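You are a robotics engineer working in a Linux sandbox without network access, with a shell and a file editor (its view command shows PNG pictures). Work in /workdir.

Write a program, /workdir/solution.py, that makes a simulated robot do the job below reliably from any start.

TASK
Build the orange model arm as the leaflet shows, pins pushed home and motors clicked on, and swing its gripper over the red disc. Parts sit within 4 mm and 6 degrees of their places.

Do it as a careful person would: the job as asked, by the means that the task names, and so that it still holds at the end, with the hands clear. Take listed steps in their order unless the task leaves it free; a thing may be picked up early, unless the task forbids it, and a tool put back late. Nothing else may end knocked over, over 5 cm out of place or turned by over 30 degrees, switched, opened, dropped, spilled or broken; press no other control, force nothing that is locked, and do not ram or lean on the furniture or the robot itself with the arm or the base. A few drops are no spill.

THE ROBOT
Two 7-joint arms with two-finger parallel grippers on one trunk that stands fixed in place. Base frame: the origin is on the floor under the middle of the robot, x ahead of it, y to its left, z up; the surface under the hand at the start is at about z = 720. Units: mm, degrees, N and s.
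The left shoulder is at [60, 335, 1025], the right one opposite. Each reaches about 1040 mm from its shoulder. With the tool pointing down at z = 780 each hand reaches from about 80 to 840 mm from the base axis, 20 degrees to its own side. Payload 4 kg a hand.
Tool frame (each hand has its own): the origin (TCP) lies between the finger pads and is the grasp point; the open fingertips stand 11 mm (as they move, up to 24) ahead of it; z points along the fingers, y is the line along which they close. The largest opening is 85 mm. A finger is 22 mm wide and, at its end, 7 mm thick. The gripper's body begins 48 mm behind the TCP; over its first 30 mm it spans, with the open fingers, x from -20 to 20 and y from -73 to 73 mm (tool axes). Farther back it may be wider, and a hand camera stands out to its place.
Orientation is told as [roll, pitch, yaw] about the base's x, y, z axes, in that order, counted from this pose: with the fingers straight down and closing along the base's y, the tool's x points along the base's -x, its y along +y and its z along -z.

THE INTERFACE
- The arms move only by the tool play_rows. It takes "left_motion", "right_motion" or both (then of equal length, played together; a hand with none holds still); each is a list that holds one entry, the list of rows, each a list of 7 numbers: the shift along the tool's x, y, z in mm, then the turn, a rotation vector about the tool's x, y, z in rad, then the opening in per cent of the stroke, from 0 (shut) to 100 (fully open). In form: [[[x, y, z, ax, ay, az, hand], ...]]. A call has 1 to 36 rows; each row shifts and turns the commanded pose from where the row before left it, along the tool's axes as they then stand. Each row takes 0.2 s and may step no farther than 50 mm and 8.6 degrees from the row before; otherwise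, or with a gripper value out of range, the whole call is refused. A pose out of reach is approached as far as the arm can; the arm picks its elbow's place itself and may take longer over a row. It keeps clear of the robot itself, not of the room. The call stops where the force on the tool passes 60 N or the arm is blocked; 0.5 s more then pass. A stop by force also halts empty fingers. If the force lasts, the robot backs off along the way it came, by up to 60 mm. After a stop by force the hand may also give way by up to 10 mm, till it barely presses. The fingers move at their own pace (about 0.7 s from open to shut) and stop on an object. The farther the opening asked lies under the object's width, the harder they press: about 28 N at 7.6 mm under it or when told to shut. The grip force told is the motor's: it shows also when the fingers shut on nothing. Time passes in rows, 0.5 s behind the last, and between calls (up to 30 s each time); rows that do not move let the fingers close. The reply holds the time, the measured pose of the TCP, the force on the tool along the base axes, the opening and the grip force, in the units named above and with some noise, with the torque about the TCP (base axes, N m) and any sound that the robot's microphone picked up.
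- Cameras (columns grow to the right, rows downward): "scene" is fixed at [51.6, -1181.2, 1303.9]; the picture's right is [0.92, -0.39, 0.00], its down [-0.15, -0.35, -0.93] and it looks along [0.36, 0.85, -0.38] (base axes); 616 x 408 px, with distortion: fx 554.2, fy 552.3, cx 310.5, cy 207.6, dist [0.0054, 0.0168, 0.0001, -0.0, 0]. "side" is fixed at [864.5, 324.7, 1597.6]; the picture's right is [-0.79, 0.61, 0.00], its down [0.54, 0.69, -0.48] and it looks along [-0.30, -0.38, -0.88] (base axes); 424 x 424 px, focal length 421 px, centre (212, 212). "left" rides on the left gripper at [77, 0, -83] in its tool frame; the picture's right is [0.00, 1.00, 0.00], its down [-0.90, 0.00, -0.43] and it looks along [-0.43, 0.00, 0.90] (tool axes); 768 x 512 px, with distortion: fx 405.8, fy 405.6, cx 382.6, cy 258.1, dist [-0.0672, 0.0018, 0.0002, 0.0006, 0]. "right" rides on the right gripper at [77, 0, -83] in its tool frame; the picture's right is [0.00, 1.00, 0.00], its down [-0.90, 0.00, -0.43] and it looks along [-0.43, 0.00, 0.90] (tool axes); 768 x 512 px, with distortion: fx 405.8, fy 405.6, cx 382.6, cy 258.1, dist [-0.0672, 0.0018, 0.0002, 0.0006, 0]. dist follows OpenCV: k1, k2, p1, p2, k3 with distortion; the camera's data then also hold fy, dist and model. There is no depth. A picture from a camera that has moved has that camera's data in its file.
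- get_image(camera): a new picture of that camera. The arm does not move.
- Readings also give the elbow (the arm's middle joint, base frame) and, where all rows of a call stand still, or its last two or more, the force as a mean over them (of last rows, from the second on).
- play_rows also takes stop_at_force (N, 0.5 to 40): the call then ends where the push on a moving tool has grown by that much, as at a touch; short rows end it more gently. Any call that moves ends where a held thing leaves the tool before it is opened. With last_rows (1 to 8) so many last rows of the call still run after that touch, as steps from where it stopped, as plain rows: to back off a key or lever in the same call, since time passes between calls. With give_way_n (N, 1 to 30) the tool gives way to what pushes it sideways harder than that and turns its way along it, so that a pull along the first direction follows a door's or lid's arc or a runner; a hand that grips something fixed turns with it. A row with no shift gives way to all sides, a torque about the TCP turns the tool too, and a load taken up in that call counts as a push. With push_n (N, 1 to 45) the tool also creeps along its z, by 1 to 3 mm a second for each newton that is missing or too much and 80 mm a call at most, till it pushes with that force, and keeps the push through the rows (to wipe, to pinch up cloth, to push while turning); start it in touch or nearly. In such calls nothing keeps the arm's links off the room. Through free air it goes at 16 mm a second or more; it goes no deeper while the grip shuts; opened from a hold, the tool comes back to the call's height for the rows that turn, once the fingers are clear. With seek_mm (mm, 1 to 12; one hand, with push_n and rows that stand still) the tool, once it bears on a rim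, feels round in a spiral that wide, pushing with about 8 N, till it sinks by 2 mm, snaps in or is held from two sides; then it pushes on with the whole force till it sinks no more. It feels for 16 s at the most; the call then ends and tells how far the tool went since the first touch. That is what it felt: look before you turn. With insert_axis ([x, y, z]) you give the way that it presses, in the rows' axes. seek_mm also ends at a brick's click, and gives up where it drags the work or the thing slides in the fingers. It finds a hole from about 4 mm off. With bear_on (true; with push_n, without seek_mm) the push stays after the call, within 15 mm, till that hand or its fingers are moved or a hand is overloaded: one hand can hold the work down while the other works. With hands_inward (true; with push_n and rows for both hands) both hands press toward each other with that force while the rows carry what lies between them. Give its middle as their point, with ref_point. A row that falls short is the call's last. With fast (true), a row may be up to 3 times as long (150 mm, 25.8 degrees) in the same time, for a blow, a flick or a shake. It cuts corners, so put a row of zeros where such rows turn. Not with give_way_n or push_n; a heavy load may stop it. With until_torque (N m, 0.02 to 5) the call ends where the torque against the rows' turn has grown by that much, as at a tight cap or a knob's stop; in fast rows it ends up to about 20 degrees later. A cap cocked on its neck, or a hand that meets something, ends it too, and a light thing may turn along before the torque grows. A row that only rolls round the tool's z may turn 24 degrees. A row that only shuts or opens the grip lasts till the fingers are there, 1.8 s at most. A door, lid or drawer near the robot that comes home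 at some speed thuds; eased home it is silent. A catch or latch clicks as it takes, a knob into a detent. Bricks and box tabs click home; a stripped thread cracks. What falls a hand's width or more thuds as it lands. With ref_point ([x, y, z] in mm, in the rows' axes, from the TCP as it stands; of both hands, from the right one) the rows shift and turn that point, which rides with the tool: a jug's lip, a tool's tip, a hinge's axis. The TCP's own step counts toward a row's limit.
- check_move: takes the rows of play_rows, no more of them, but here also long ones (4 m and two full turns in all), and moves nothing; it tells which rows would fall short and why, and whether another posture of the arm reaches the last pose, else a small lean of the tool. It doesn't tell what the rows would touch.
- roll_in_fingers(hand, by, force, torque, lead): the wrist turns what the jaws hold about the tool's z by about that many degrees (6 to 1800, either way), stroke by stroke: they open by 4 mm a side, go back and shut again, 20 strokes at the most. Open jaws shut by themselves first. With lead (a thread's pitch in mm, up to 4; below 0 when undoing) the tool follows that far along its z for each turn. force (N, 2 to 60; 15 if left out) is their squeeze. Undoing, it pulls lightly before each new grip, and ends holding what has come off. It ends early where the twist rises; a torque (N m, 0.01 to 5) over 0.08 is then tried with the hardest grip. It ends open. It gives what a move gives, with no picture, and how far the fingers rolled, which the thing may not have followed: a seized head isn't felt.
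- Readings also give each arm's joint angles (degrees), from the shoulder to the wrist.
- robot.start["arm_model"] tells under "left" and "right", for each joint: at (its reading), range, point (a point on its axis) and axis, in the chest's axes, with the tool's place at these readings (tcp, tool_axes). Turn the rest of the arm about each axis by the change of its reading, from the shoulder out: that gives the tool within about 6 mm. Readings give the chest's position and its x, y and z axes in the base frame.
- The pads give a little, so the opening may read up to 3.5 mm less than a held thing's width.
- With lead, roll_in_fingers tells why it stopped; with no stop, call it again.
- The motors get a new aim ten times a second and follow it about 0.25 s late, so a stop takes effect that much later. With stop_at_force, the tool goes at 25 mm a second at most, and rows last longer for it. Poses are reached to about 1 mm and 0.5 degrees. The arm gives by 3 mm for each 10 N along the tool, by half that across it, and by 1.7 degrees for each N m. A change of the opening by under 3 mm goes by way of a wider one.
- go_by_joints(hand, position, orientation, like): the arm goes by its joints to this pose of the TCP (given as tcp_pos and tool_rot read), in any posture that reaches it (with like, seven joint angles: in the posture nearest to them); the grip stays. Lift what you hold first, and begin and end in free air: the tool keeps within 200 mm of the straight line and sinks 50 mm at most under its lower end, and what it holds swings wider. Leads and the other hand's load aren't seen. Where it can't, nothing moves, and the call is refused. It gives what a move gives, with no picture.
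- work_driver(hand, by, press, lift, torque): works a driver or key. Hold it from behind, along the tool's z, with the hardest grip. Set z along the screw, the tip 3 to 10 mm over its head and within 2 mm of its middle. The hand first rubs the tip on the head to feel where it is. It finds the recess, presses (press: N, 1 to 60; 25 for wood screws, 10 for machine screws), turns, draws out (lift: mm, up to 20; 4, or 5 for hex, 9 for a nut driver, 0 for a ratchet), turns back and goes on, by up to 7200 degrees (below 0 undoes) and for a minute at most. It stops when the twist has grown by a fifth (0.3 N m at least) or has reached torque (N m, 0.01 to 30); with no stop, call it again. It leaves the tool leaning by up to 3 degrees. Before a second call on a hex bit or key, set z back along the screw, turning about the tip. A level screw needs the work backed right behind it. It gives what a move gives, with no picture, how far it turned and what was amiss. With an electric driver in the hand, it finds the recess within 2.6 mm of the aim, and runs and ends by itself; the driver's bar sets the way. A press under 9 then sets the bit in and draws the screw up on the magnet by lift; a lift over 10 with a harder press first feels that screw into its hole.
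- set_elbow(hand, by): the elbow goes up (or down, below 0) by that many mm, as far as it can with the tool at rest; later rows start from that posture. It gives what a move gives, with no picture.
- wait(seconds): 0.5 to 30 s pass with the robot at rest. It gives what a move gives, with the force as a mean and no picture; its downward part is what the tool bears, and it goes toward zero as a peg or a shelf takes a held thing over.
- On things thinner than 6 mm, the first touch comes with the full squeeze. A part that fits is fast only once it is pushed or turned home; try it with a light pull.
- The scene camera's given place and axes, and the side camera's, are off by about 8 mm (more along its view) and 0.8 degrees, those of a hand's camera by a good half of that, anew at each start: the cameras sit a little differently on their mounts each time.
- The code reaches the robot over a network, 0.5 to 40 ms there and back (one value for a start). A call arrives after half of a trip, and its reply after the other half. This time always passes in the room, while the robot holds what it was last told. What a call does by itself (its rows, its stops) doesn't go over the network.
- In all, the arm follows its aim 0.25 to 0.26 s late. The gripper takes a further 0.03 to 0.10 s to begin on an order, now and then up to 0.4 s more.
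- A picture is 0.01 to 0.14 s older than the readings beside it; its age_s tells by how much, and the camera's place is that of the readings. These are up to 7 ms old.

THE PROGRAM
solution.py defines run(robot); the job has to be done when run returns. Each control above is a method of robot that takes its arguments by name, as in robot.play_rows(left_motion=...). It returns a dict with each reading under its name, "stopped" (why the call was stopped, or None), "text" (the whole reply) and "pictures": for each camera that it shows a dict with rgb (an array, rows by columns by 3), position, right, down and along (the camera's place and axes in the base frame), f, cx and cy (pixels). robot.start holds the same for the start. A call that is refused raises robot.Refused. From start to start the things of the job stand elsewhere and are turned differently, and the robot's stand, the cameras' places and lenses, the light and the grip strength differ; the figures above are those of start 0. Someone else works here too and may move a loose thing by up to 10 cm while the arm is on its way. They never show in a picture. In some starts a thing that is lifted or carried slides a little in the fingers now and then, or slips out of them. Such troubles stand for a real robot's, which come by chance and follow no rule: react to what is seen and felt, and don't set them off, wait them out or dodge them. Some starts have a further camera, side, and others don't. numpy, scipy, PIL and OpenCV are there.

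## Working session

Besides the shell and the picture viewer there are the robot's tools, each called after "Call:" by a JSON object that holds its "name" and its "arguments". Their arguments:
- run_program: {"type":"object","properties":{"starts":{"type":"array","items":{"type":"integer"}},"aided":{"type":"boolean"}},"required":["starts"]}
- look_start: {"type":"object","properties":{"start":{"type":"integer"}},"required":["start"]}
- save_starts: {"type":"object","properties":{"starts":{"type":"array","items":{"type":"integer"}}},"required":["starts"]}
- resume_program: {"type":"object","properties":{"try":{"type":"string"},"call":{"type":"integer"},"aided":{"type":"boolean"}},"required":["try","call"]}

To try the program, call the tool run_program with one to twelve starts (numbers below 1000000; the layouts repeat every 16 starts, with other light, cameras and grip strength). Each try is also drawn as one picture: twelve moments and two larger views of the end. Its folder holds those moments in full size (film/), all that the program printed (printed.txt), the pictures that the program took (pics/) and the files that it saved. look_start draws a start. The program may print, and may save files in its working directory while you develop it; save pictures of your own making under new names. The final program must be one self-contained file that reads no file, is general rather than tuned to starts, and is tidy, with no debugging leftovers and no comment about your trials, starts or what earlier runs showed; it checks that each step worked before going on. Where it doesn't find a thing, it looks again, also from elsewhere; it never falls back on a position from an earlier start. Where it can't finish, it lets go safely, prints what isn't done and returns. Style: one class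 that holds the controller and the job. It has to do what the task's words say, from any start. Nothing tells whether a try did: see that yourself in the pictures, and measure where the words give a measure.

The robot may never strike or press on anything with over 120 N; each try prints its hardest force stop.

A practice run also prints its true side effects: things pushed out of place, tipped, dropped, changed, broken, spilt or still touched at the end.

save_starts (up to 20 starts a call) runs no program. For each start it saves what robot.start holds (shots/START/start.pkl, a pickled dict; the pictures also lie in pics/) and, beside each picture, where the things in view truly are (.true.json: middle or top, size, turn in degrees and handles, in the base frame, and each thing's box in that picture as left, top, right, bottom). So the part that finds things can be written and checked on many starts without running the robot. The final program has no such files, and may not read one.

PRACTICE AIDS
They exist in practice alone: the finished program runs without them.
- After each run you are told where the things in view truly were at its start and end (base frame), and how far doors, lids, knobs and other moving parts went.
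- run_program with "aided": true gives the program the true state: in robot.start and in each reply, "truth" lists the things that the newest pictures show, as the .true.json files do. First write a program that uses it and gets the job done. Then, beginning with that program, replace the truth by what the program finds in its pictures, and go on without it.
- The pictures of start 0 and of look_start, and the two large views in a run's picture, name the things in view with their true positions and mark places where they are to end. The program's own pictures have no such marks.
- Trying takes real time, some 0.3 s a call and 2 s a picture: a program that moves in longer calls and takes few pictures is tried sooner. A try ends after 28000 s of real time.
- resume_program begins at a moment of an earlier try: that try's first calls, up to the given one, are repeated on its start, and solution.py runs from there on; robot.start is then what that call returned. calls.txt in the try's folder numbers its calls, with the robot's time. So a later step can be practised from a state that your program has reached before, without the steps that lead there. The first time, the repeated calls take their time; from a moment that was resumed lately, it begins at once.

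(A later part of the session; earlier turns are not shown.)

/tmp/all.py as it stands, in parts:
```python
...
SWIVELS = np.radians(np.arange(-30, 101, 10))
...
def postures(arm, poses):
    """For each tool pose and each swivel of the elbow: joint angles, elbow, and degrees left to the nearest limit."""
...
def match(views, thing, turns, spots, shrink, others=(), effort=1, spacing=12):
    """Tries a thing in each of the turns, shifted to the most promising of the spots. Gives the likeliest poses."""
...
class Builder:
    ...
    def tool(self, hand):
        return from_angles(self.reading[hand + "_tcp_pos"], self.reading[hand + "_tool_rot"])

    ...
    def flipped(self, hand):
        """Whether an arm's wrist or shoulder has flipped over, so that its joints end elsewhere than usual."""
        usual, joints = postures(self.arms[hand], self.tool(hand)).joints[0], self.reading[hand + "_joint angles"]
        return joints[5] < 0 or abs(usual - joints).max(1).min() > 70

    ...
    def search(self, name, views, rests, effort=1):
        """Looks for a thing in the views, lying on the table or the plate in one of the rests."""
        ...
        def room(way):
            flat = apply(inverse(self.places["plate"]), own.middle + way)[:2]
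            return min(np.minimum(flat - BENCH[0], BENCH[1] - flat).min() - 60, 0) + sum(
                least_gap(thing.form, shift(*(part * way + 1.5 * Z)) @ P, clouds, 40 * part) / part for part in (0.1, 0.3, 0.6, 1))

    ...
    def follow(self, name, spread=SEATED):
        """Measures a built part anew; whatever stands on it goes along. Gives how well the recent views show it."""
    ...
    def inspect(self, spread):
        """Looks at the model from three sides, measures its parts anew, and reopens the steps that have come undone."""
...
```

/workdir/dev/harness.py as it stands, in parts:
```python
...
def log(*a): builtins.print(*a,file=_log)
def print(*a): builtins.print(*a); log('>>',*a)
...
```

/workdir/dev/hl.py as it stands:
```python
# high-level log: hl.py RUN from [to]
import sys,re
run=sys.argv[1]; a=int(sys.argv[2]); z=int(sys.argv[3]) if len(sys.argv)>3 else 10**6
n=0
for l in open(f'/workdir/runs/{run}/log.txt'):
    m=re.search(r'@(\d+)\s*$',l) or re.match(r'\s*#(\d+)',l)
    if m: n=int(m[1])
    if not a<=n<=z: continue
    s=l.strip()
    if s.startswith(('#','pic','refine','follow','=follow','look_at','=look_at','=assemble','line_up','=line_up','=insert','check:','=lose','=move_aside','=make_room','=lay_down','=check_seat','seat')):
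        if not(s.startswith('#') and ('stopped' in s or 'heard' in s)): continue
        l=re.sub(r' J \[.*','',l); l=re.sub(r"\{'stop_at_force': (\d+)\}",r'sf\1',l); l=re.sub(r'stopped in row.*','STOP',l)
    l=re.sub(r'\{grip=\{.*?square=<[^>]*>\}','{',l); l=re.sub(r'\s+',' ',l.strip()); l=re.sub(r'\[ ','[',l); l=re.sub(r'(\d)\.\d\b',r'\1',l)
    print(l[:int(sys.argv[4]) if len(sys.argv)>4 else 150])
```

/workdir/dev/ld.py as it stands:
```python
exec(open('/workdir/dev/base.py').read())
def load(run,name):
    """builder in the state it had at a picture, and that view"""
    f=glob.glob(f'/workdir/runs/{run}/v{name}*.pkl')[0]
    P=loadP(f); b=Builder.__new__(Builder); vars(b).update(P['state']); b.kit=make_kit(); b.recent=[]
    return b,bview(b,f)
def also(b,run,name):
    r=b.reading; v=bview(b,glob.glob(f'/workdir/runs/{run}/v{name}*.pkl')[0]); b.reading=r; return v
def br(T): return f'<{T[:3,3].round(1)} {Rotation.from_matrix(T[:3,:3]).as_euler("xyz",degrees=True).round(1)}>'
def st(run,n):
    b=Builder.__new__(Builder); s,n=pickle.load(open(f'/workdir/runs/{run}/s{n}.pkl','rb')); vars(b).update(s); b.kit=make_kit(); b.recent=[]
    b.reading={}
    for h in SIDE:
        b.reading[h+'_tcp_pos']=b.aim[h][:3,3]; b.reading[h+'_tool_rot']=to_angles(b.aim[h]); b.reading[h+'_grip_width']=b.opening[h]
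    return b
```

View /workdir/v/a.png

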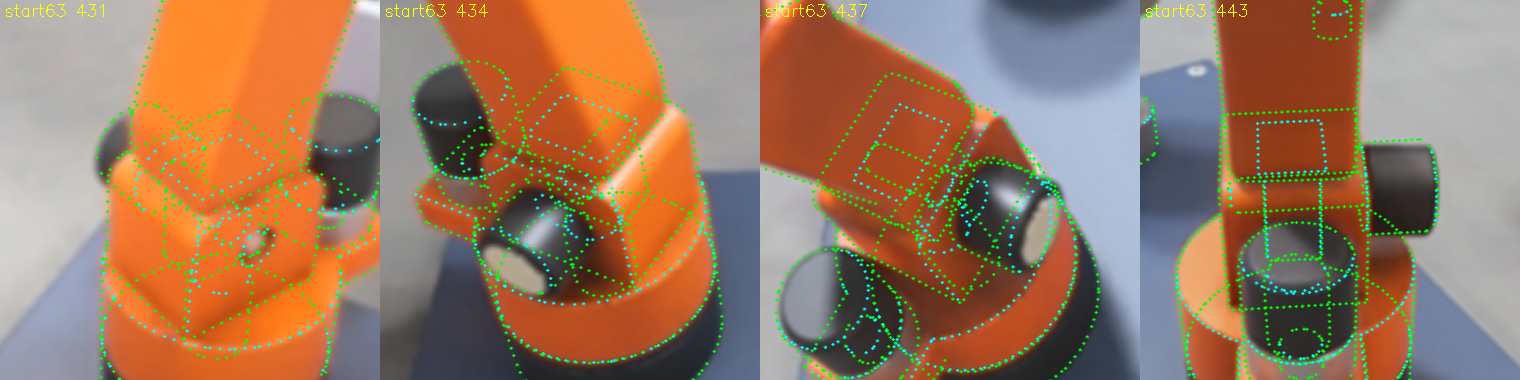

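```bash
cd /workdir && sed -n 205,248p src/f_search.py; grep -n "def best_views" -A14 src/*.py; grep -n "def trace" -A32 src/c_vision.py
```

```text
def rate(views, thing, T, others=()):
    """From 0 to 1, how well the views bear out a thing at pose T, and how much of it they show."""
    scores, shares = [], []
    for view in views:
        line = trace(view, thing.form, T, others)
        if len(line.uv) < 8:
            continue
        some = np.arange(0, len(thing.cloud), len(thing.cloud) // 200)
        some = some[~hidden(thing.form, thing.cloud[some], inverse(line.C)[:3, 3])]
        uv = pixels(view, apply(line.C, thing.cloud[some]))
        shown = inside(view, uv) & ~covered(view, apply(T, thing.cloud[some]), others)
        if shown.any():
            paints = paint_layers(sample(view.image, uv[shown][None]), view.light)[0]
            colour = paints[np.arange(len(paints)), thing.paints[some[shown]]].mean()
            scores.append(np.average(edge_hits(view, line), weights=line.weight * (1 + line.rim)) * min(1, 0.25 + colour))
            shares.append(shown.mean())
    shares = np.array(shares) ** 2
    return (np.dot(scores, shares) / (shares.sum() + 0.04), np.sqrt(shares.sum())) if scores else (0.0, 0.0)


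def calibrate(views, things, mounts, reach, seen=None):
    """One step of fitting the cameras' mounts and the poses of things that lie on the table, all together.

    things: shape and pose of each. seen: where each view shows the first thing, while the views still disagree.
    Gives the mounts, the poses, and how much higher the table lies.
    """
    hands, blocks, offsets, weights = list(mounts), [], [], []
    for (v, view), (k, (form, T)) in itertools.product(enumerate(views), enumerate(things)):
        P = seen[v] if seen else T
        line = trace(view, form, P, things[:k] + things[k + 1:])
        if len(line.uv) > 8:
            row = edge_equations(view, line, reach)
            by_pose = row.by_shape @ np.kron(np.eye(2), T[:3, :3].T)
            blocks.append(np.hstack([row.by_camera * (hand == view.hand) for hand in hands] + [by_pose[:, 2:3]]
                                    + [by_pose[:, [0, 1, 5]] * (each == k) for each in range(len(things))]))
            offsets.append(row.offset + row.by_shape @ to_step(inverse(T) @ P))
            weights.append(row.weight / np.sqrt(1 + len(line.uv) / 60))
    information = np.diag(1 / np.array(2 * [5, 5, 5, 0.01, 0.01, 0.01] + [10] + len(things) * [20, 20, 0.2]) ** 2)
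    change = robust_step(np.vstack(blocks), np.concatenate(offsets), np.concatenate(weights), information,
                         np.zeros(len(information)), 10 if seen else reach / 2.5)
    poses = [pose(T[:3, 3] + (x, y, change[12]), turn(Z, np.degrees(yaw))[:3, :3] @ T[:3, :3])
             for (_, T), (x, y, yaw) in zip(things, change[13:].reshape(-1, 3))]
    return {hand: mounts[hand] @ from_step(change[6 * k:]) for k, hand in enumerate(hands)}, poses, change[12]
src/c_vision.py:54:def best_views(views, points, count=4):
src/c_vision.py-55-    """The few views that show the points best."""
src/c_vision.py-56-    def merit(view):
src/c_vision.py-57-        local = apply(inverse(view.camera), points)
src/c_vision.py-58-        shown = inside(view, pixels(view, local))
src/c_vision.py-59-        shown[shown] = ~covered(view, points[shown], ())
src/c_vision.py-60-        return shown.mean() ** 2 / max(np.linalg.norm(local.mean(0)), 250)
src/c_vision.py-61-
src/c_vision.py-62-    return sorted(views, key=merit)[-count:] if len(views) > count else views
src/c_vision.py-63-
src/c_vision.py-64-
src/c_vision.py-65-def trace(view, form, T, others=(), spacing=4.0):
src/c_vision.py-66-    """The visible edge points of a shape at pose T, with their pixels and outward normals in the picture."""
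src/c_vision.py-67-    C = inverse(view.camera) @ T
src/c_vision.py-68-    eye = inverse(C)[:3, 3]
65:def trace(view, form, T, others=(), spacing=4.0):
66-    """The visible edge points of a shape at pose T, with their pixels and outward normals in the picture."""
67-    C = inverse(view.camera) @ T
68-    eye = inverse(C)[:3, 3]
69-    distance = np.linalg.norm(eye - form.middle)
70-    line = outline(form, eye, max(spacing * distance / view.focal[0], form.radius / 50))
71-    uv = pixels(view, apply(C, line.points))
72-    keep = inside(view, uv) & (apply(C, line.points)[:, 2] > 20)
73-    keep[keep] = ~covered(view, apply(T, line.points[keep]), others)
74-    line = SimpleNamespace(**{name: value[keep] for name, value in vars(line).items()})
75-    line.uv, line.local, line.C, line.zoom = uv[keep], apply(C, line.points), C, max(1, 250 / distance)
76-    along = unit(pixels(view, apply(C, line.points + 0.2 * line.along)) - line.uv)
77-    normal = np.c_[-along[:, 1], along[:, 0]]
78-    outward = np.sum((pixels(view, apply(C, line.points + 0.2 * line.outward)) - line.uv) * normal, 1)
79-    line.normal = normal * np.where(outward < 0, -1, 1)[:, None]
80-    return line
81-
82-
83-def find_edges(view, line, reach):
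84-    """For each edge point, the offset (pixels) and strength of the likeliest edge across it."""
85-    reach = round(2 * reach * line.zoom) / 2
86-    offsets = np.arange(-reach - 1.5, reach + 1.6, 0.5)
87-    along = line.normal[:, ::-1] * (1, -1)
88-    across = line.uv[:, None] + offsets[:, None] * line.normal[:, None]
89-    profile = sum(sample(view.image, across + k * along[:, None]) for k in (-1.2, 0, 1.2)) / 3
90-    slope = np.sqrt(np.mean((profile[:, 2:] - profile[:, :-2]) ** 2, 2))
91-    before, here, after = slope[:, :-2], slope[:, 1:-1], slope[:, 2:]
92-    offsets = offsets[2:-2]
93-    merit = ((here >= before) & (here > after)) * here / (here + 12) * np.exp(-0.7 * (offsets / reach) ** 2)
94-    rows, best = np.arange(len(merit)), merit.argmax(1)
95-    before, here, after = before[rows, best], here[rows, best], after[rows, best]
96-    found = merit[rows, best] > 0
97-    fine = np.clip(0.25 * (after - before) / np.maximum(2 * here - before - after, 1e-6), -0.5, 0.5)
```

```bash
cd /workdir && python3 - <<'E'
import re,glob,collections,numpy as np
for f in sorted(glob.glob('runs/02[245]_start*/log.txt')):
    ins=False
    for l in open(f):
        s=l.strip()
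        if s.startswith('inspect('): ins=True; ind=len(l)-len(l.lstrip()); at=s.split('@')[1]
        elif s.startswith('=inspect'): ins=False
        elif ins and s.startswith('follow(') and len(l)-len(l.lstrip())==ind+2: name=re.match(r'follow\( ([a-z ]+?) [\[)]',s)[1]
        elif ins and s.startswith('refine'): last=s
        elif ins and s.startswith('=follow') and len(l)-len(l.lstrip())==ind+2 and float(s.split()[1])<0.5: print(f[5:16],at,name,s,last[:120])
E
python3 dev/hl.py 025_start54 330 520 170 | head -70
```

```text
022_start37 521 elbow pin =follow 0.32 cpu 0.2 refine elbow pin 0.32 1.09 <[610.2  18.4 898.6] [-89.   -0.1 -88. ]> d [0.5 1.2 0.2] [ 0.6 -0.2  0. ]
024_start9/ 589 forearm =follow 0.48 cpu 3.6 refine forearm 0.36 1.29 <[575.5  19.2 884.8] [ -1.1   1.2 -91.7]> d [-1.4  0.4 -0.8] [-1.9 -0.4  0.7]
025_start51 417 shoulder pin =follow 0.08 cpu 0.7 refine shoulder pin 0.08 1.09 <[559.1 113.9 796.5] [ -90.2   -0.2 -116.9]> d [ 0.5  0.  -0.8] [-0.1 -0.6  0. ]
025_start53 389 cradle =follow 0.03 cpu 1.9 refine cradle 0.03 0.40 <[ 625.7 -135.   790.3] [  0.4   0.3 -90.2]> d [ 0.3  0.1 -0. ] [0. 0. 0.]
025_start53 389 disc =follow 0.02 cpu 1.3 refine disc 0.02 2.00 <[ 625.2 -135.4  803.4] [ -1.1  -1.4 -90.4]> d [0.3 0.5 0. ] [-0.1 -0.  -0.1]
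025_start53 663 elbow pin =follow 0.31 cpu 1.5 refine elbow pin 0.31 0.98 <[615.2  26.9 898.2] [ -89.9   -1.2 -109.4]> d [0.  0.  0.1] [ 0.1  0.6 -0. ]
025_start58 683 blue motor =follow 0.29 cpu 1.1 refine blue motor 0.29 1.57 <[583.7 -76.4 925.1] [  -0.1   -2.6 -115.5]> d [-0.7  1.6  0. ] [-0.5 -0.2  0.4]
025_start58 683 elbow pin =follow 0.39 cpu 1.0 refine elbow pin 0.39 0.74 <[567.4 -71.  898.6] [ -90.1   -1.4 -117.6]> d [-0.7 -0.   0.3] [0.2 1.6 0. ]
025_start60 667 elbow pin =follow 0.42 cpu 0.6 refine elbow pin 0.42 0.91 <[616.2  26.1 898.4] [ -89.2   -0.4 -115.2]> d [-0.5 -0.   0.2] [ 0.1  1.4 -0. ]
025_start62 350 cradle =follow 0.00 cpu 0.8 refine cradle 0.46 0.21 <[625.8 -83.9 790.2] [ -0.1   0.2 -89.8]> d [-0.5 -0.1 -0. ] [-0.  -0.1 -0. ]
025_start63 428 shoulder pin =follow 0.38 cpu 1.0 refine shoulder pin 0.38 1.08 <[559.8 -36.5 797.4] [ -90.3   -0.5 -115.1]> d [ 0.2  0.  -0.2] [ 0.1  0.2 -0. ]
push_in( black motor left <[639 90 811] [-179 -1. 65. ]> [-0. -0. -1.] ) @330
#331 610s/2 l 3 sf6 [639, 89, 810] [-0, 0, -114] F [-0, -1, 1] w 23 39 heard: snap
=push_in -0.65 cpu 0
check_seat( black motor ) @335
assemble( disc ) @335
plan( disc <[626 -84 803] [0 0 -90]> ) = {hand=right pick={ pose=<[530 -346. 744] [-180. 0. 175]> opening=78 hover=70.00 cost=0.00 twin=<[0. 0. 0.] [0. 0. 0.]>} cost=1.07
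take( right disc { pose=<[530 -346. 744] [-180. 0. 175]> opening=78 hover=70.00 cost=0.00 twin=<[0. 0. 0.] [0. 0. 0.]>} ) @335
=take True cpu 1
insert( disc right { pose=<[625 -84 827. ] [180. -1. 59]> opening=78 hover=70.00 cost=1.25 twin=<[0. 0. 0.] [0. 0. -30.]>} ) @349
>> DROP disc 19 27 [625. -85. 864.]
>> The disc slipped out of the fingers.
assemble( disc ) @351
find( disc ) @351
recognise( disc [v355r] ) = {pose=<[665 -165. 720. ] [0. 0. 1.]> score=0.80 share=0.92} cpu 0
recognise( disc [v355r v358r] ) = {pose=<[664 -166 738] [180. 0. -176]> score=0.73 share=1.37} cpu 19
right_way_up( disc [v355r v358r] <[664 -166 738] [180. 0. -176]> ) @358
=right_way_up <[664. -168 706] [2 9 -176]> cpu 3
=find None cpu 31
assemble( disc ) @361
inspect( [1 1 0.03 1 1 3] ) @361
=inspect None cpu 19
assemble( disc ) @374
plan( disc <[625 -85 803] [0. 0 -89]> ) = {hand=right pick={ pose=<[659 -167 749] [169 -0 77]> opening=78 hover=70.00 cost=0.09 twin=<[0. 0. 0.] [0. 0. 75.]>} cost=1.65} 
take( right disc { pose=<[659 -167 749] [169 -0 77]> opening=78 hover=70.00 cost=0.09 twin=<[0. 0. 0.] [0. 0. 75.]>} ) @374
lose( disc ) @380
=take False cpu 0
assemble( disc ) @380
find( disc ) @380
recognise( disc [v384r] ) = {pose=<[665 -168 738] [-180. 0. -167]> score=0.81 share=1.00} cpu 17
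recognise( disc [v384r v387r] ) = {pose=<[665 -166 720. ] [-0. -0. 2]> score=0.76 share=1.41} cpu 1
right_way_up( disc [v384r v387r] <[665 -166 720. ] [-0. -0. 2]> ) @387
=right_way_up <[665 -167 719] [-2 0 0]> cpu 2
=find None cpu 27
assemble( disc ) @390
plan( disc <[625 -85 803] [0. 0 -89]> ) = {hand=right pick={ pose=<[665 -166 745. ] [-179 -2 -104]> opening=78 hover=70.00 cost=0.01 twin=<[0. 0. 0.] [0. 0. 75.]>} cost=1
take( right disc { pose=<[665 -166 745. ] [-179 -2 -104]> opening=78 hover=70.00 cost=0.01 twin=<[0. 0. 0.] [0. 0. 75.]>} ) @390
=take True cpu 1
insert( disc right { pose=<[625 -86 830] [-179 0 -104]> opening=78 hover=70.00 cost=1.20 twin=<[0. 0. 0.] [0. 0. 165.]>} ) @401
push_in( disc right <[625 -86 831] [-179 -0 -105. ]> [0. 0. -1.] ) @409
=push_in -1.61 cpu 0
check_seat( disc ) @414
assemble( lower arm ) @414
plan_passing( lower arm left ) = {hand=left pick={ pose=<[488. 53 748] [180. -1 -34]> opening=51.10 hover=70.00 cost=0.60 twin=<[0. 0. 0.] [180. 0. 180.]>} taken={pose=<[
plan_passing( lower arm right ) = None cpu 0
plan( lower arm <[627 63 847] [0. -0 -115. ]> ) = {hand=left pick={ pose=<[488. 53 748] [180. -1 -34]> opening=51.10 hover=70.00 cost=0.60 twin=<[0. 0. 0.] [180. 0. 180.]
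take( left lower arm { pose=<[488. 53 748] [180. -1 -34]> opening=51.10 hover=70.00 cost=0.60 twin=<[0. 0. 0.] [180. 0. 180.]>} ) @414
=take True cpu 2
plan_passing( lower arm left ) = {hand=left pick={ cost=0} taken={pose=<[3 0. -35] [0. -15. 180.]> width=27.60 cost=0.00 spares=[20 13 7] square=<[3 0. -35] [0. -15. 180.
pass_over( left {hand=left pick={ cost=0} taken={pose=<[3 0. -35] [0. -15. 180.]> width=27.60 cost=0.00 spares=[20 13 7] square=<[3 0. -35] [0. -15. 180.]>} opening=43.60
=pass_over True cpu 4
assemble( lower arm ) @446
insert( lower arm right { pose=<[629. 66 883. ] [-180. 14 -115. ]> opening=47.60 hover=70.00 cost=0.71 twin=<[0. 0. 0.] [180. 0. 180.]>} ) @446
assemble( lower arm ) @466
insert( lower arm right { pose=<[629. 66 883. ] [-180. 14 -115. ]> opening=47.60 hover=70.00 cost=0.71 twin=<[0. 0. 0.] [180. 0. 180.]>} ) @466
assemble( lower arm ) @477
insert( lower arm right { pose=<[629. 66 883. ] [-180. 14 -115. ]> opening=47.60 hover=70.00 cost=0.71 twin=<[0. 0. 0.] [180. 0. 180.]>} ) @477
assemble( lower arm ) @488
insert( lower arm right { pose=<[629. 66 883. ] [-180. 14 -115. ]> opening=47.60 hover=70.00 cost=0.71 twin=<[0. 0. 0.] [180. 0. 180.]>} ) @488
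assemble( lower arm ) @499
insert( lower arm right { pose=<[629. 66 883. ] [-180. 14 -115. ]> opening=47.60 hover=70.00 cost=0.71 twin=<[0. 0. 0.] [180. 0. 180.]>} ) @499
assemble( lower arm ) @510
insert( lower arm right { pose=<[629. 66 883. ] [-180. 14 -115. ]> opening=47.60 hover=70.00 cost=0.71 twin=<[0. 0. 0.] [180. 0. 180.]>} ) @510
```

```bash
cd /workdir && awk '/insert\( lower arm/{c++} c==1||c==2' runs/025_start54/log.txt | sed 's/ J \[.*//' | cut -c1-200 | head -60; python3 dev/hl.py 025_start54 520 2000 110 | grep -v "^assemble\|^insert" | head -30
```

```text
  insert( lower arm right {grip={name=lower arm pose=<[  3.4   0.  -35.7] [  0. -15. 180.]> width=27.60 cost=0.00 spares=[20 13 7] square=<[  3.4   0.  -35.7] [  0. -15. 180.]>} pose=<[629.   66.9 883
     #448 807s/5.4 r 21  [628.4, 68.8, 937.7] [-0.6, -14.9, 65.4] F [-0.3, 0.8, -1.4] w 28.1 40.4
    line_up( lower arm right ) @448
       pic v449r
      look_at( [627.6  63.7 819.9] 230 ) @449
         #451 811s/3.5 l 15  [512.5, 63.2, 878.1] [0.3, -49.8, -0.1] F [-0.1, 0.1, -0.2] w 43.7 0.1
         #453 814s/1.9 l 7  [545.9, 135.2, 882.2] [-39.3, -39.9, 6.2] F [0.4, -0.7, 0.1] w 43.7 0.1
         #454 815s/1.4 l 2  [545.9, 134.8, 882.1] [-39.3, -39.9, 6.2] F [-0.08, -0.04, 0.08] w 85.0 0.1
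         pic v455l
      =look_at [v455l] cpu 1.9
       check: left hand would fall short: row 12, 13, 14, 15, 16, 17, 18, 19, 20, 21, 22 (row 12: joint 5, 7 at its end (1 is at the shoulder); short by 17.0 mm and 10.0 degrees; another posture of th
       check: left hand would fall short: row 15, 16, 17, 18, 19, 20, 21, 22, 23, 24, 25 (row 15: joint 5, 7 at its end (1 is at the shoulder); short by 10.0 mm and 7.0 degrees; another posture of the
       check: left hand would fall short: row 16, 17, 18, 19, 20, 21, 22, 23, 24, 25, 26, 27 (row 16: joint 5, 7 at its end (1 is at the shoulder); short by 8.0 mm and 6.0 degrees; another posture of 
       check: left hand would fall short: row 12, 13, 14, 15, 16, 17, 18, 19, 20, 21, 22 (row 12: joint 5, 7 at its end (1 is at the shoulder); short by 17.0 mm and 10.0 degrees; another posture of th
       check: left hand would fall short: row 15, 16, 17, 18, 19, 20, 21, 22, 23, 24, 25 (row 15: joint 5, 7 at its end (1 is at the shoulder); short by 10.0 mm and 7.0 degrees; another posture of the
       check: left hand would fall short: row 16, 17, 18, 19, 20, 21, 22, 23, 24, 25, 26, 27 (row 16: joint 5, 7 at its end (1 is at the shoulder); short by 8.0 mm and 6.0 degrees; another posture of 
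       check: left hand would fall short: row 17, 18, 19, 20, 21, 22, 23, 24, 25, 26, 27, 28 (row 17: joint 5, 7 at its end (1 is at the shoulder); short by 17.0 mm and 12.0 degrees; another posture o
       check: left hand would fall short: row 17, 18, 19, 20, 21, 22, 23, 24, 25, 26, 27, 28, 29 (row 17: joint 5, 7 at its end (1 is at the shoulder); short by 5.0 mm and 3.0 degrees; another posture
       check: left hand would fall short: row 12, 13, 14, 15, 16, 17, 18, 19, 20, 21, 22 (row 12: joint 5, 7 at its end (1 is at the shoulder); short by 17.0 mm and 10.0 degrees; another posture of th
       check: left hand would fall short: row 12, 13, 14, 15, 16, 17, 18, 19, 20, 21, 22 (row 12: joint 5, 7 at its end (1 is at the shoulder); short by 17.0 mm and 10.0 degrees; another posture of th
       check: left hand would fall short: row 12, 13, 14, 15, 16, 17, 18, 19, 20, 21, 22 (row 12: joint 5, 7 at its end (1 is at the shoulder); short by 17.0 mm and 10.0 degrees; another posture of th
    =line_up False cpu 7.6
  =insert None cpu 7.8
=assemble None cpu 7.9
assemble( lower arm ) @466
  insert( lower arm right {grip={name=lower arm pose=<[  3.4   0.  -35.7] [  0. -15. 180.]> width=27.60 cost=0.00 spares=[20 13 7] square=<[  3.4   0.  -35.7] [  0. -15. 180.]>} pose=<[629.   66.9 883
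     check: left hand would fall short: row 12, 13, 14, 15, 16, 17, 18, 19, 20, 21, 22 (row 12: joint 5, 7 at its end (1 is at the shoulder); short by 17.0 mm and 10.0 degrees; another posture of the 
     check: left hand would fall short: row 15, 16, 17, 18, 19, 20, 21, 22, 23, 24, 25 (row 15: joint 5, 7 at its end (1 is at the shoulder); short by 10.0 mm and 7.0 degrees; another posture of the a
     check: left hand would fall short: row 16, 17, 18, 19, 20, 21, 22, 23, 24, 25, 26, 27 (row 16: joint 5, 7 at its end (1 is at the shoulder); short by 8.0 mm and 6.0 degrees; another posture of th
     check: left hand would fall short: row 12, 13, 14, 15, 16, 17, 18, 19, 20, 21, 22 (row 12: joint 5, 7 at its end (1 is at the shoulder); short by 17.0 mm and 10.0 degrees; another posture of the 
     check: left hand would fall short: row 15, 16, 17, 18, 19, 20, 21, 22, 23, 24, 25 (row 15: joint 5, 7 at its end (1 is at the shoulder); short by 10.0 mm and 7.0 degrees; another posture of the a
     check: left hand would fall short: row 16, 17, 18, 19, 20, 21, 22, 23, 24, 25, 26, 27 (row 16: joint 5, 7 at its end (1 is at the shoulder); short by 8.0 mm and 6.0 degrees; another posture of th
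     check: left hand would fall short: row 17, 18, 19, 20, 21, 22, 23, 24, 25, 26, 27, 28 (row 17: joint 5, 7 at its end (1 is at the shoulder); short by 17.0 mm and 12.0 degrees; another posture of 
     check: left hand would fall short: row 17, 18, 19, 20, 21, 22, 23, 24, 25, 26, 27, 28, 29 (row 17: joint 5, 7 at its end (1 is at the shoulder); short by 5.0 mm and 3.0 degrees; another posture o
     check: left hand would fall short: row 12, 13, 14, 15, 16, 17, 18, 19, 20, 21, 22 (row 12: joint 5, 7 at its end (1 is at the shoulder); short by 17.0 mm and 10.0 degrees; another posture of the 
     check: left hand would fall short: row 12, 13, 14, 15, 16, 17, 18, 19, 20, 21, 22 (row 12: joint 5, 7 at its end (1 is at the shoulder); short by 17.0 mm and 10.0 degrees; another posture of the 
     check: left hand would fall short: row 12, 13, 14, 15, 16, 17, 18, 19, 20, 21, 22 (row 12: joint 5, 7 at its end (1 is at the shoulder); short by 17.0 mm and 10.0 degrees; another posture of the 
  =insert None cpu 8.4
=assemble None cpu 8.4
assemble( lower arm ) @477
>> Stopped: the lower arm would not go on.
>> Not done: the lower arm; the shoulder pin; the forearm; the blue motor; the elbow pin; the conduit; the gri
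lay_down( right ) @642
#1754 1050s/3 r 36 sf4 [628, 67, 906] [-0, -14, 65] F [0, -0, 0] w 28 40 STOP
>> built 6 real 3837 robot 2373
```

```bash
cd /workdir && awk '/pass_over\( left/{c++} c>=1' runs/025_start54/log.txt | grep "#[0-9]* [0-9]*s/[0-9.]* l\|check: left" | sed 's/ F \[.*J / J /' | cut -c1-420 | head -14; python3 - <<'E'
exec(open('/workdir/dev/ld.py').read())
b,v=load('025_start54','455'); print(b.arms['left'].limits, b.reading['left_joint angles'], b.reading['left_elbow'])
p=postures(b.arms['left'],b.tool('left')); print(np.c_[np.degrees(SWIVELS),p.joints[0],p.room[0],p.elbow[0]].round()); print(b.flipped('left'))
E
```

```text
     #284 544s/6.3 l 18  [478.5, 97.9, 869.3] [75.0, 0.7, 179.9] J [-48  86 -68 109  -6  29  20]
     #295 559s/1.7 l 2  [479.0, 97.8, 869.1] [74.9, 0.8, 180.0] J [-48  86 -68 109  -6  29  20]
     #296 560s/1.7 l 3  [479.2, 120.8, 875.8] [74.9, 0.8, -180.0] J [-51  84 -68 108  -6  33  20]
     #297 562s/1.6 l 3  [480.1, 162.8, 889.2] [74.8, 0.8, -180.0] J [-56  82 -68 106  -6  40  20]
     #299 566s/6.2 l 19  [438.6, 519.4, 1107.7] [-0.3, 0.1, 70.2] J [-70  43 -96  76  45 104  95]
     #314 587s/0.8 l 2  [438.9, 519.5, 1107.2] [-0.3, 0.1, 70.3] J [-70  43 -96  76  45 104  95]
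     #316 594s/4.4 l 29  [449.9, 15.6, 820.9] [-0.2, 0.2, -100.8] J [  26   43  -22   92   20   49 -134]
     #318 597s/2.3 l 5 {'stop_at_force': 6} [456.1, 18.8, 775.1] [0.1, -0.2, -102.8] J [  26   47  -20   94   21   43 -133]
     #319 598s/1.1 l 2 {'stop_at_force': 6} [453.8, 18.0, 760.1] [0.1, -0.2, -102.8] J [  26   49  -20   94   23   41 -134]
     #320 599s/0.9 l 1 {'stop_at_force': 6} [454.2, 17.2, 753.2] [0.1, 0.3, -102.3] J [  27   50  -19   94   23   41 -135]
     #321 600s/1.6 l 2  [454.7, 17.7, 752.9] [-0.4, 0.3, -102.3] J [  26   50  -20   93   23   41 -135]
     #322 601s/2.3 l 3  [454.0, 17.0, 778.5] [-0.4, 0.3, -102.3] J [  26   47  -20   93   22   44 -134]
     #325 605s/5.9 l 13  [639.5, 90.1, 845.3] [-0.5, 1.1, -114.3] J [  13   56  -24   58   22   70 -101]
     #327 607s/2.6 l 2 {'stop_at_force': 6} [639.6, 91.4, 828.6] [-0.5, 1.1, -114.7] J [  12   57  -25   59   24   68 -101]
[[-175.  175.]
 [-126.  126.]
 [-175.  175.]
 [   2.  145.]
 [-175.  175.]
 [-117.  117.]
 [-175.  175.]] [-40.3, 60.0, -68.0, 130.4, 154.6, 28.1, 45.6] [329.3, 572.1, 1243.0]
[[ -30.   37.   43.   46.  132. -121.   69.  -71.   13.  294.  162. 1330.]
 [ -20.   28.   39.   33.  132. -123.   60.  -65.   13.  294.  211. 1353.]
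 [ -10.   17.   36.   17.  132. -125.   52.  -58.   13.  296.  264. 1367.]
 [   0.    4.   34.    0.  132. -130.   44.  -50.   13.  299.  318. 1372.]
 [  10.   -9.   36.  -17.  132. -137.   37.  -39.   13.  304.  372. 1367.]
 [  20.  -20.   39.  -33.  132. -148.   31.  -25.   13.  309.  425. 1353.]
 [  30.  -29.   43.  -46.  132. -163.   27.   -6.   12.  316.  474. 1330.]
 [  40.  -35.   49.  -57.  132.  177.   25.   16.   -2.  323.  518. 1299.]
 [  50.  -39.   56.  -67.  132.  159.   27.   38.   13.  331.  556. 1261.]
 [  60.  -42.   63.  -75.  132.  144.   32.   56.   13.  339.  587. 1217.]
 [  70.  -44.   70.  -82.  132.  135.   39.   69.   13.  347.  610. 1168.]
 [  80.  -45.   78.  -89.  132.  129.   46.   79.   13.  355.  623. 1115.]
 [  90.  -44.   85.  -96.  132.  125.   54.   86.   13.  362.  627. 1062.]
 [ 100.  -43.   92. -102.  132.  122.   62.   93.   13.  369.  622. 1008.]]
False
```

```bash
cd /workdir && grep "#4[3-5][0-9] [0-9]*s/[0-9.]* l" runs/025_start54/log.txt | sed 's/ F \[.*J / J /' | cut -c1-200; grep -m3 -A0 "check: left hand would fall short: row 12" runs/025_start54/log.txt | head -1; grep -n "look_at\|#45[0-4]" runs/025_start54/log.txt | sed -n '/#451/,+3p' | cut -c1-150; grep -c "check: " runs/02[2-5]_start*/log.txt | tr '\n' ' '; grep -c "go_by\|'like'" runs/02[2-5]_start*/log.txt | grep -v ":0" | tr '\n' ' '
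```

```text
     #431 782s/4.6 l 15  [487.8, -57.8, 860.5] [-28.1, 38.0, 49.0] J [-18  73 -77 102  61  30  51]
     #442 796s/1.3 l 2  [488.7, -58.1, 860.3] [-28.0, 38.0, 48.7] J [-18  73 -78 102  60  30  52]
     #443 797s/1.5 l 3  [489.1, -42.0, 876.6] [-28.1, 37.9, 48.7] J [-21  73 -80 102  58  33  53]
     #444 798s/1.1 l 3  [489.4, -9.1, 908.0] [-28.1, 38.0, 48.7] J [-26  71 -85 103  54  38  57]
     #446 802s/3.4 l 16  [442.8, 520.1, 1113.5] [0.0, 0.1, 69.9] J [-69  42 -94  74  43 104  97]
         #451 811s/3.5 l 15  [512.5, 63.2, 878.1] [0.3, -49.8, -0.1] J [ 13  50 -56 124 111  77  41]
         #453 814s/1.9 l 7  [545.9, 135.2, 882.2] [-39.3, -39.9, 6.2] J [-40  60 -68 130 155  28  46]
         #454 815s/1.4 l 2  [545.9, 134.8, 882.1] [-39.3, -39.9, 6.2] J [-40  60 -68 130 155  28  46]
       check: left hand would fall short: row 12, 13, 14, 15, 16, 17, 18, 19, 20, 21, 22 (row 12: joint 5, 7 at its end (1 is at the shoulder); short by 17.0 mm and 10.0 degrees; another posture of the arm reaches the last pose)
917:         #451 811s/3.5 l 15  [512.5, 63.2, 878.1] [0.3, -49.8, -0.1] F [-0.1, 0.1, -0.2] w 43.7 0.1 J [ 13  50 -56 124 111  77  41]
918:         #453 814s/1.9 l 7  [545.9, 135.2, 882.2] [-39.3, -39.9, 6.2] F [0.4, -0.7, 0.1] w 43.7 0.1 J [-40  60 -68 130 155  28  46]
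919:         #454 815s/1.4 l 2  [545.9, 134.8, 882.1] [-39.3, -39.9, 6.2] F [-0.08, -0.04, 0.08] w 85.0 0.1 J [-40  60 -68 130 155  28  46]
921:      =look_at [v455l] cpu 1.9
runs/022_start32/log.txt:0 runs/022_start33/log.txt:0 runs/022_start34/log.txt:9 runs/022_start35/log.txt:0 runs/022_start36/log.txt:0 runs/022_start37/log.txt:0 runs/022_start38/log.txt:0 runs/022_start39/log.txt:0 runs/022_start40/log.txt:40 runs/022_start41/log.txt:16 runs/022_start42/log.txt:0 runs/022_start43/log.txt:10 runs/023_start0/log.txt:0 runs/023_start1/log.txt:0 runs/023_start12/log.txt:72 runs/023_start13/log.txt:0 runs/023_start14/log.txt:0 runs/023_start2/log.txt:0 runs/023_start3/log.txt:0 runs/023_start4/log.txt:0 runs/023_start5/log.txt:0 runs/023_start6/log.txt:0 runs/023_start7/log.txt:3 runs/023_start9/log.txt:0 runs/024_start1/log.txt:0 runs/024_start10/log.txt:0 runs/024_start11/log.txt:17 runs/024_start12/log.txt:0 runs/024_start13/log.txt:0 runs/024_start2/log.txt:3 runs/024_start4/log.txt:0 runs/024_start5/log.txt:0 runs/024_start6/log.txt:4 runs/024_start7/log.txt:0 runs/024_start8/log.txt:30 runs/024_start9/log.txt:0 runs/025_start48/log.txt:0 runs/025_start49/log.txt:0 runs/025_start50/log.txt:0 runs/025_start51/log.txt:8 runs/025_start52/log.txt:0 runs/025_start53/log.txt:0 runs/025_start54/log.txt:1309 runs/025_start55/log.txt:4 runs/025_start58/log.txt:62 runs/025_start60/log.txt:68 runs/025_start62/log.txt:0 runs/025_start63/log.txt:0 runs/022_start41/log.txt:1 runs/023_start7/log.txt:1 runs/023_start9/log.txt:1 runs/024_start13/log.txt:2 runs/024_start9/log.txt:1 runs/025_start51/log.txt:1 runs/025_start54/log.txt:1 runs/025_start55/log.txt:1 runs/025_start58/log.txt:1 runs/025_start60/log.txt:1 
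```

```bash
cd /workdir && python3 - <<'E'
import re,glob,collections,numpy as np
C=collections.Counter(); tot=0
for f in sorted(glob.glob('runs/02[2-5]_start*/log.txt')):
    stack=[]; 
    for l in open(f):
        s=l.strip(); ind=(len(l)-len(l.lstrip()))//2
        m=re.match(r'([a-z_]+)\(',s)
        if m and '@' in s[-8:]: stack=stack[:ind]+[m[1]]
        elif s.startswith('='): stack=stack[:ind]
        m=re.search(r'J \[([-\d ]+)\]',s)
        if m and s.startswith('#'):
            J=np.array(m[1].split(),int); tot+=1
            if abs(J[4])>125 or J[5]<0: C[(f[5:16],stack[-1] if stack else '',int(abs(J[4])//10*10),'flip' if J[5]<0 else '')]+=1
print(tot)
for k,v in C.items(): print(*k,v,end=' | ')
E
```

```text
18011
022_start32 take 20 flip 2 | 022_start32 take 10 flip 5 | 022_start32 approach 40 flip 5 | 022_start32 squeeze 40 flip 5 | 022_start32 look_at 40 flip 2 | 022_start33 pass_over 50 flip 6 | 022_start33 look_at 10 flip 2 | 022_start33 look_at 0 flip 2 | 022_start34 look_at 10 flip 2 | 022_start34 approach 40 flip 2 | 022_start34 look_at 0 flip 2 | 022_start35 take 10 flip 8 | 022_start36 take 10 flip 8 | 022_start36 look_at 10 flip 2 | 022_start36 look_at 120  1 | 022_start36 look_at 50 flip 2 | 022_start37 take 0 flip 7 | 022_start37 look_at 20 flip 2 | 022_start38 take 40 flip 5 | 022_start38 take 30 flip 1 | 022_start38 look_at 30 flip 1 | 022_start39 take 0 flip 1 | 022_start39 take 10 flip 7 | 022_start40 look_at 120  2 | 022_start40 take 20 flip 1 | 022_start40 take 10 flip 7 | 022_start41 take 10 flip 8 | 022_start41 approach 50 flip 3 | 022_start41 squeeze 60 flip 1 | 022_start41 squeeze 50 flip 4 | 022_start42 look_at 0 flip 4 | 022_start42 take 20 flip 8 | 022_start42 look_at 10 flip 1 | 022_start43 look_at 60 flip 2 | 022_start43 take 20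 flip 6 | 022_start43 take 30 flip 1 | 022_start43 look_at 20 flip 1 | 023_start0/ pass_over 120  1 | 023_start0/ pass_over 130  6 | 023_start0/ take 40 flip 8 | 023_start12 pass_over 140  1 | 023_start12 pass_over 150  6 | 023_start12 pass_over 130  3 | 023_start12 pass_over 120  1 | 023_start12 look_at 0 flip 2 | 023_start12 take 0 flip 8 | 023_start12 look_at 30 flip 2 | 023_start12 insert 30 flip 8 | 023_start12 push_in 30 flip 1 | 023_start12 insert 40 flip 1 | 023_start12 take 40 flip 1 | 023_start12 take 10 flip 4 | 023_start14 look_at 50 flip 1 | 023_start14 look_at 40 flip 2 | 023_start14 take 10 flip 8 | 023_start14 approach 30 flip 3 | 023_start14 look_at 20 flip 3 | 023_start2/ look_at 10 flip 1 | 023_start2/ look_at 0 flip 4 | 023_start3/ take 20 flip 7 | 023_start3/ take 30 flip 1 | 023_start3/ take 0 flip 8 | 023_start3/ approach 30 flip 6 | 023_start3/ squeeze 30 flip 6 | 023_start5/ pass_over 140  4 | 023_start5/ pass_over 130  1 | 023_start5/ look_at 0 flip 2 | 023_start5/ take 0 flip 7 | 023_start6/ look_at 140  2 | 023_start6/ take 10 flip 8 | 023_start6/ look_at 30 flip 2 | 023_start7/ take 40 flip 8 | 023_start7/ insert 120 flip 1 | 023_start7/ insert 130 flip 8 | 023_start7/ push_in 130 flip 1 | 023_start7/ approach 140 flip 1 | 023_start7/ look_at 10 flip 2 | 023_start9/ push_in 20 flip 4 | 023_start9/ look_at 0 flip 5 | 024_start1/ look_at 20 flip 2 | 024_start1/ take 20 flip 10 | 024_start11 take 0 flip 2 | 024_start11 take 10 flip 5 | 024_start11 pass_over 130  7 | 024_start11 look_at 20 flip 2 | 024_start12 look_at 10 flip 2 | 024_start12 pass_over 130  2 | 024_start12 pass_over 140  5 | 024_start12 take 0 flip 3 | 024_start13 insert 150  7 | 024_start13 push_in 150  1 | 024_start13 insert 140  1 | 024_start13 take 140 flip 3 | 024_start13 take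 0 flip 8 | 024_start13 look_at 20 flip 2 | 024_start2/ look_at 20 flip 2 | 024_start2/ take 40 flip 1 | 024_start4/ push_in 70 flip 1 | 024_start4/ insert 70 flip 1 | 024_start4/ take 0 flip 6 | 024_start6/ take 40 flip 4 | 024_start6/ take 30 flip 2 | 024_start6/ pass_over 30 flip 5 | 024_start6/ look_at 50 flip 1 | 024_start6/ look_at 40 flip 4 | 024_start6/ take 120  4 | 024_start6/ approach 30 flip 1 | 024_start7/ take 10 flip 7 | 024_start7/ look_at 10 flip 2 | 024_start8/ take 10 flip 6 | 024_start9/ look_at 10 flip 2 | 024_start9/ take 40 flip 8 | 024_start9/ look_at 0 flip 2 | 025_start48 pass_over 130  3 | 025_start48 pass_over 120  1 | 025_start48 take 0 flip 8 | 025_start48 look_at 20 flip 1 | 025_start50 take 40 flip 1 | 025_start50 take 30 flip 7 | 025_start50 approach 60 flip 3 | 025_start50 squeeze 70 flip 2 | 025_start50 squeeze 60 flip 3 | 025_start50 look_at 0 flip 2 | 025_start51 insert 130  3 | 025_start51 insert 120  4 | 025_start51 push_in 130  1 | 025_start51 take 0 flip 8 | 025_start52 take 0 flip 4 | 025_start52 take 10 flip 4 | 025_start53 take 20 flip 2 | 025_start53 take 10 flip 4 | 025_start54 look_at 150  2 | 025_start55 insert 40 flip 10 | 025_start55 push_in 40 flip 1 | 025_start55 take 40 flip 1 | 025_start55 insert 50 flip 6 | 025_start55 push_in 50 flip 1 | 025_start55 take 120  5 | 025_start58 look_at 20 flip 2 | 025_start58 take 20 flip 6 | 025_start58 approach 40 flip 3 | 025_start58 squeeze 40 flip 3 | 025_start58 look_at 10 flip 2 | 025_start60 insert 30 flip 7 | 025_start60 push_in 20 flip 1 | 025_start60 insert 20 flip 2 | 025_start60 take 30 flip 1 | 025_start60 take 0 flip 7 | 025_start60 look_at 20 flip 2 | 025_start60 take 70 flip 3 | 025_start60 lay_down 70 flip 4 | 025_start60 lay_down 80 flip 1 | 025_start60 take 150 flip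 2 | 025_start60 look_at 10 flip 2 | 025_start62 take 20 flip 8 | 025_start62 approach 20 flip 5 | 025_start62 squeeze 20 flip 2 | 025_start62 look_at 30 flip 2 | 025_start63 take 10 flip 8 | 025_start63 take 0 flip 7 | 
```

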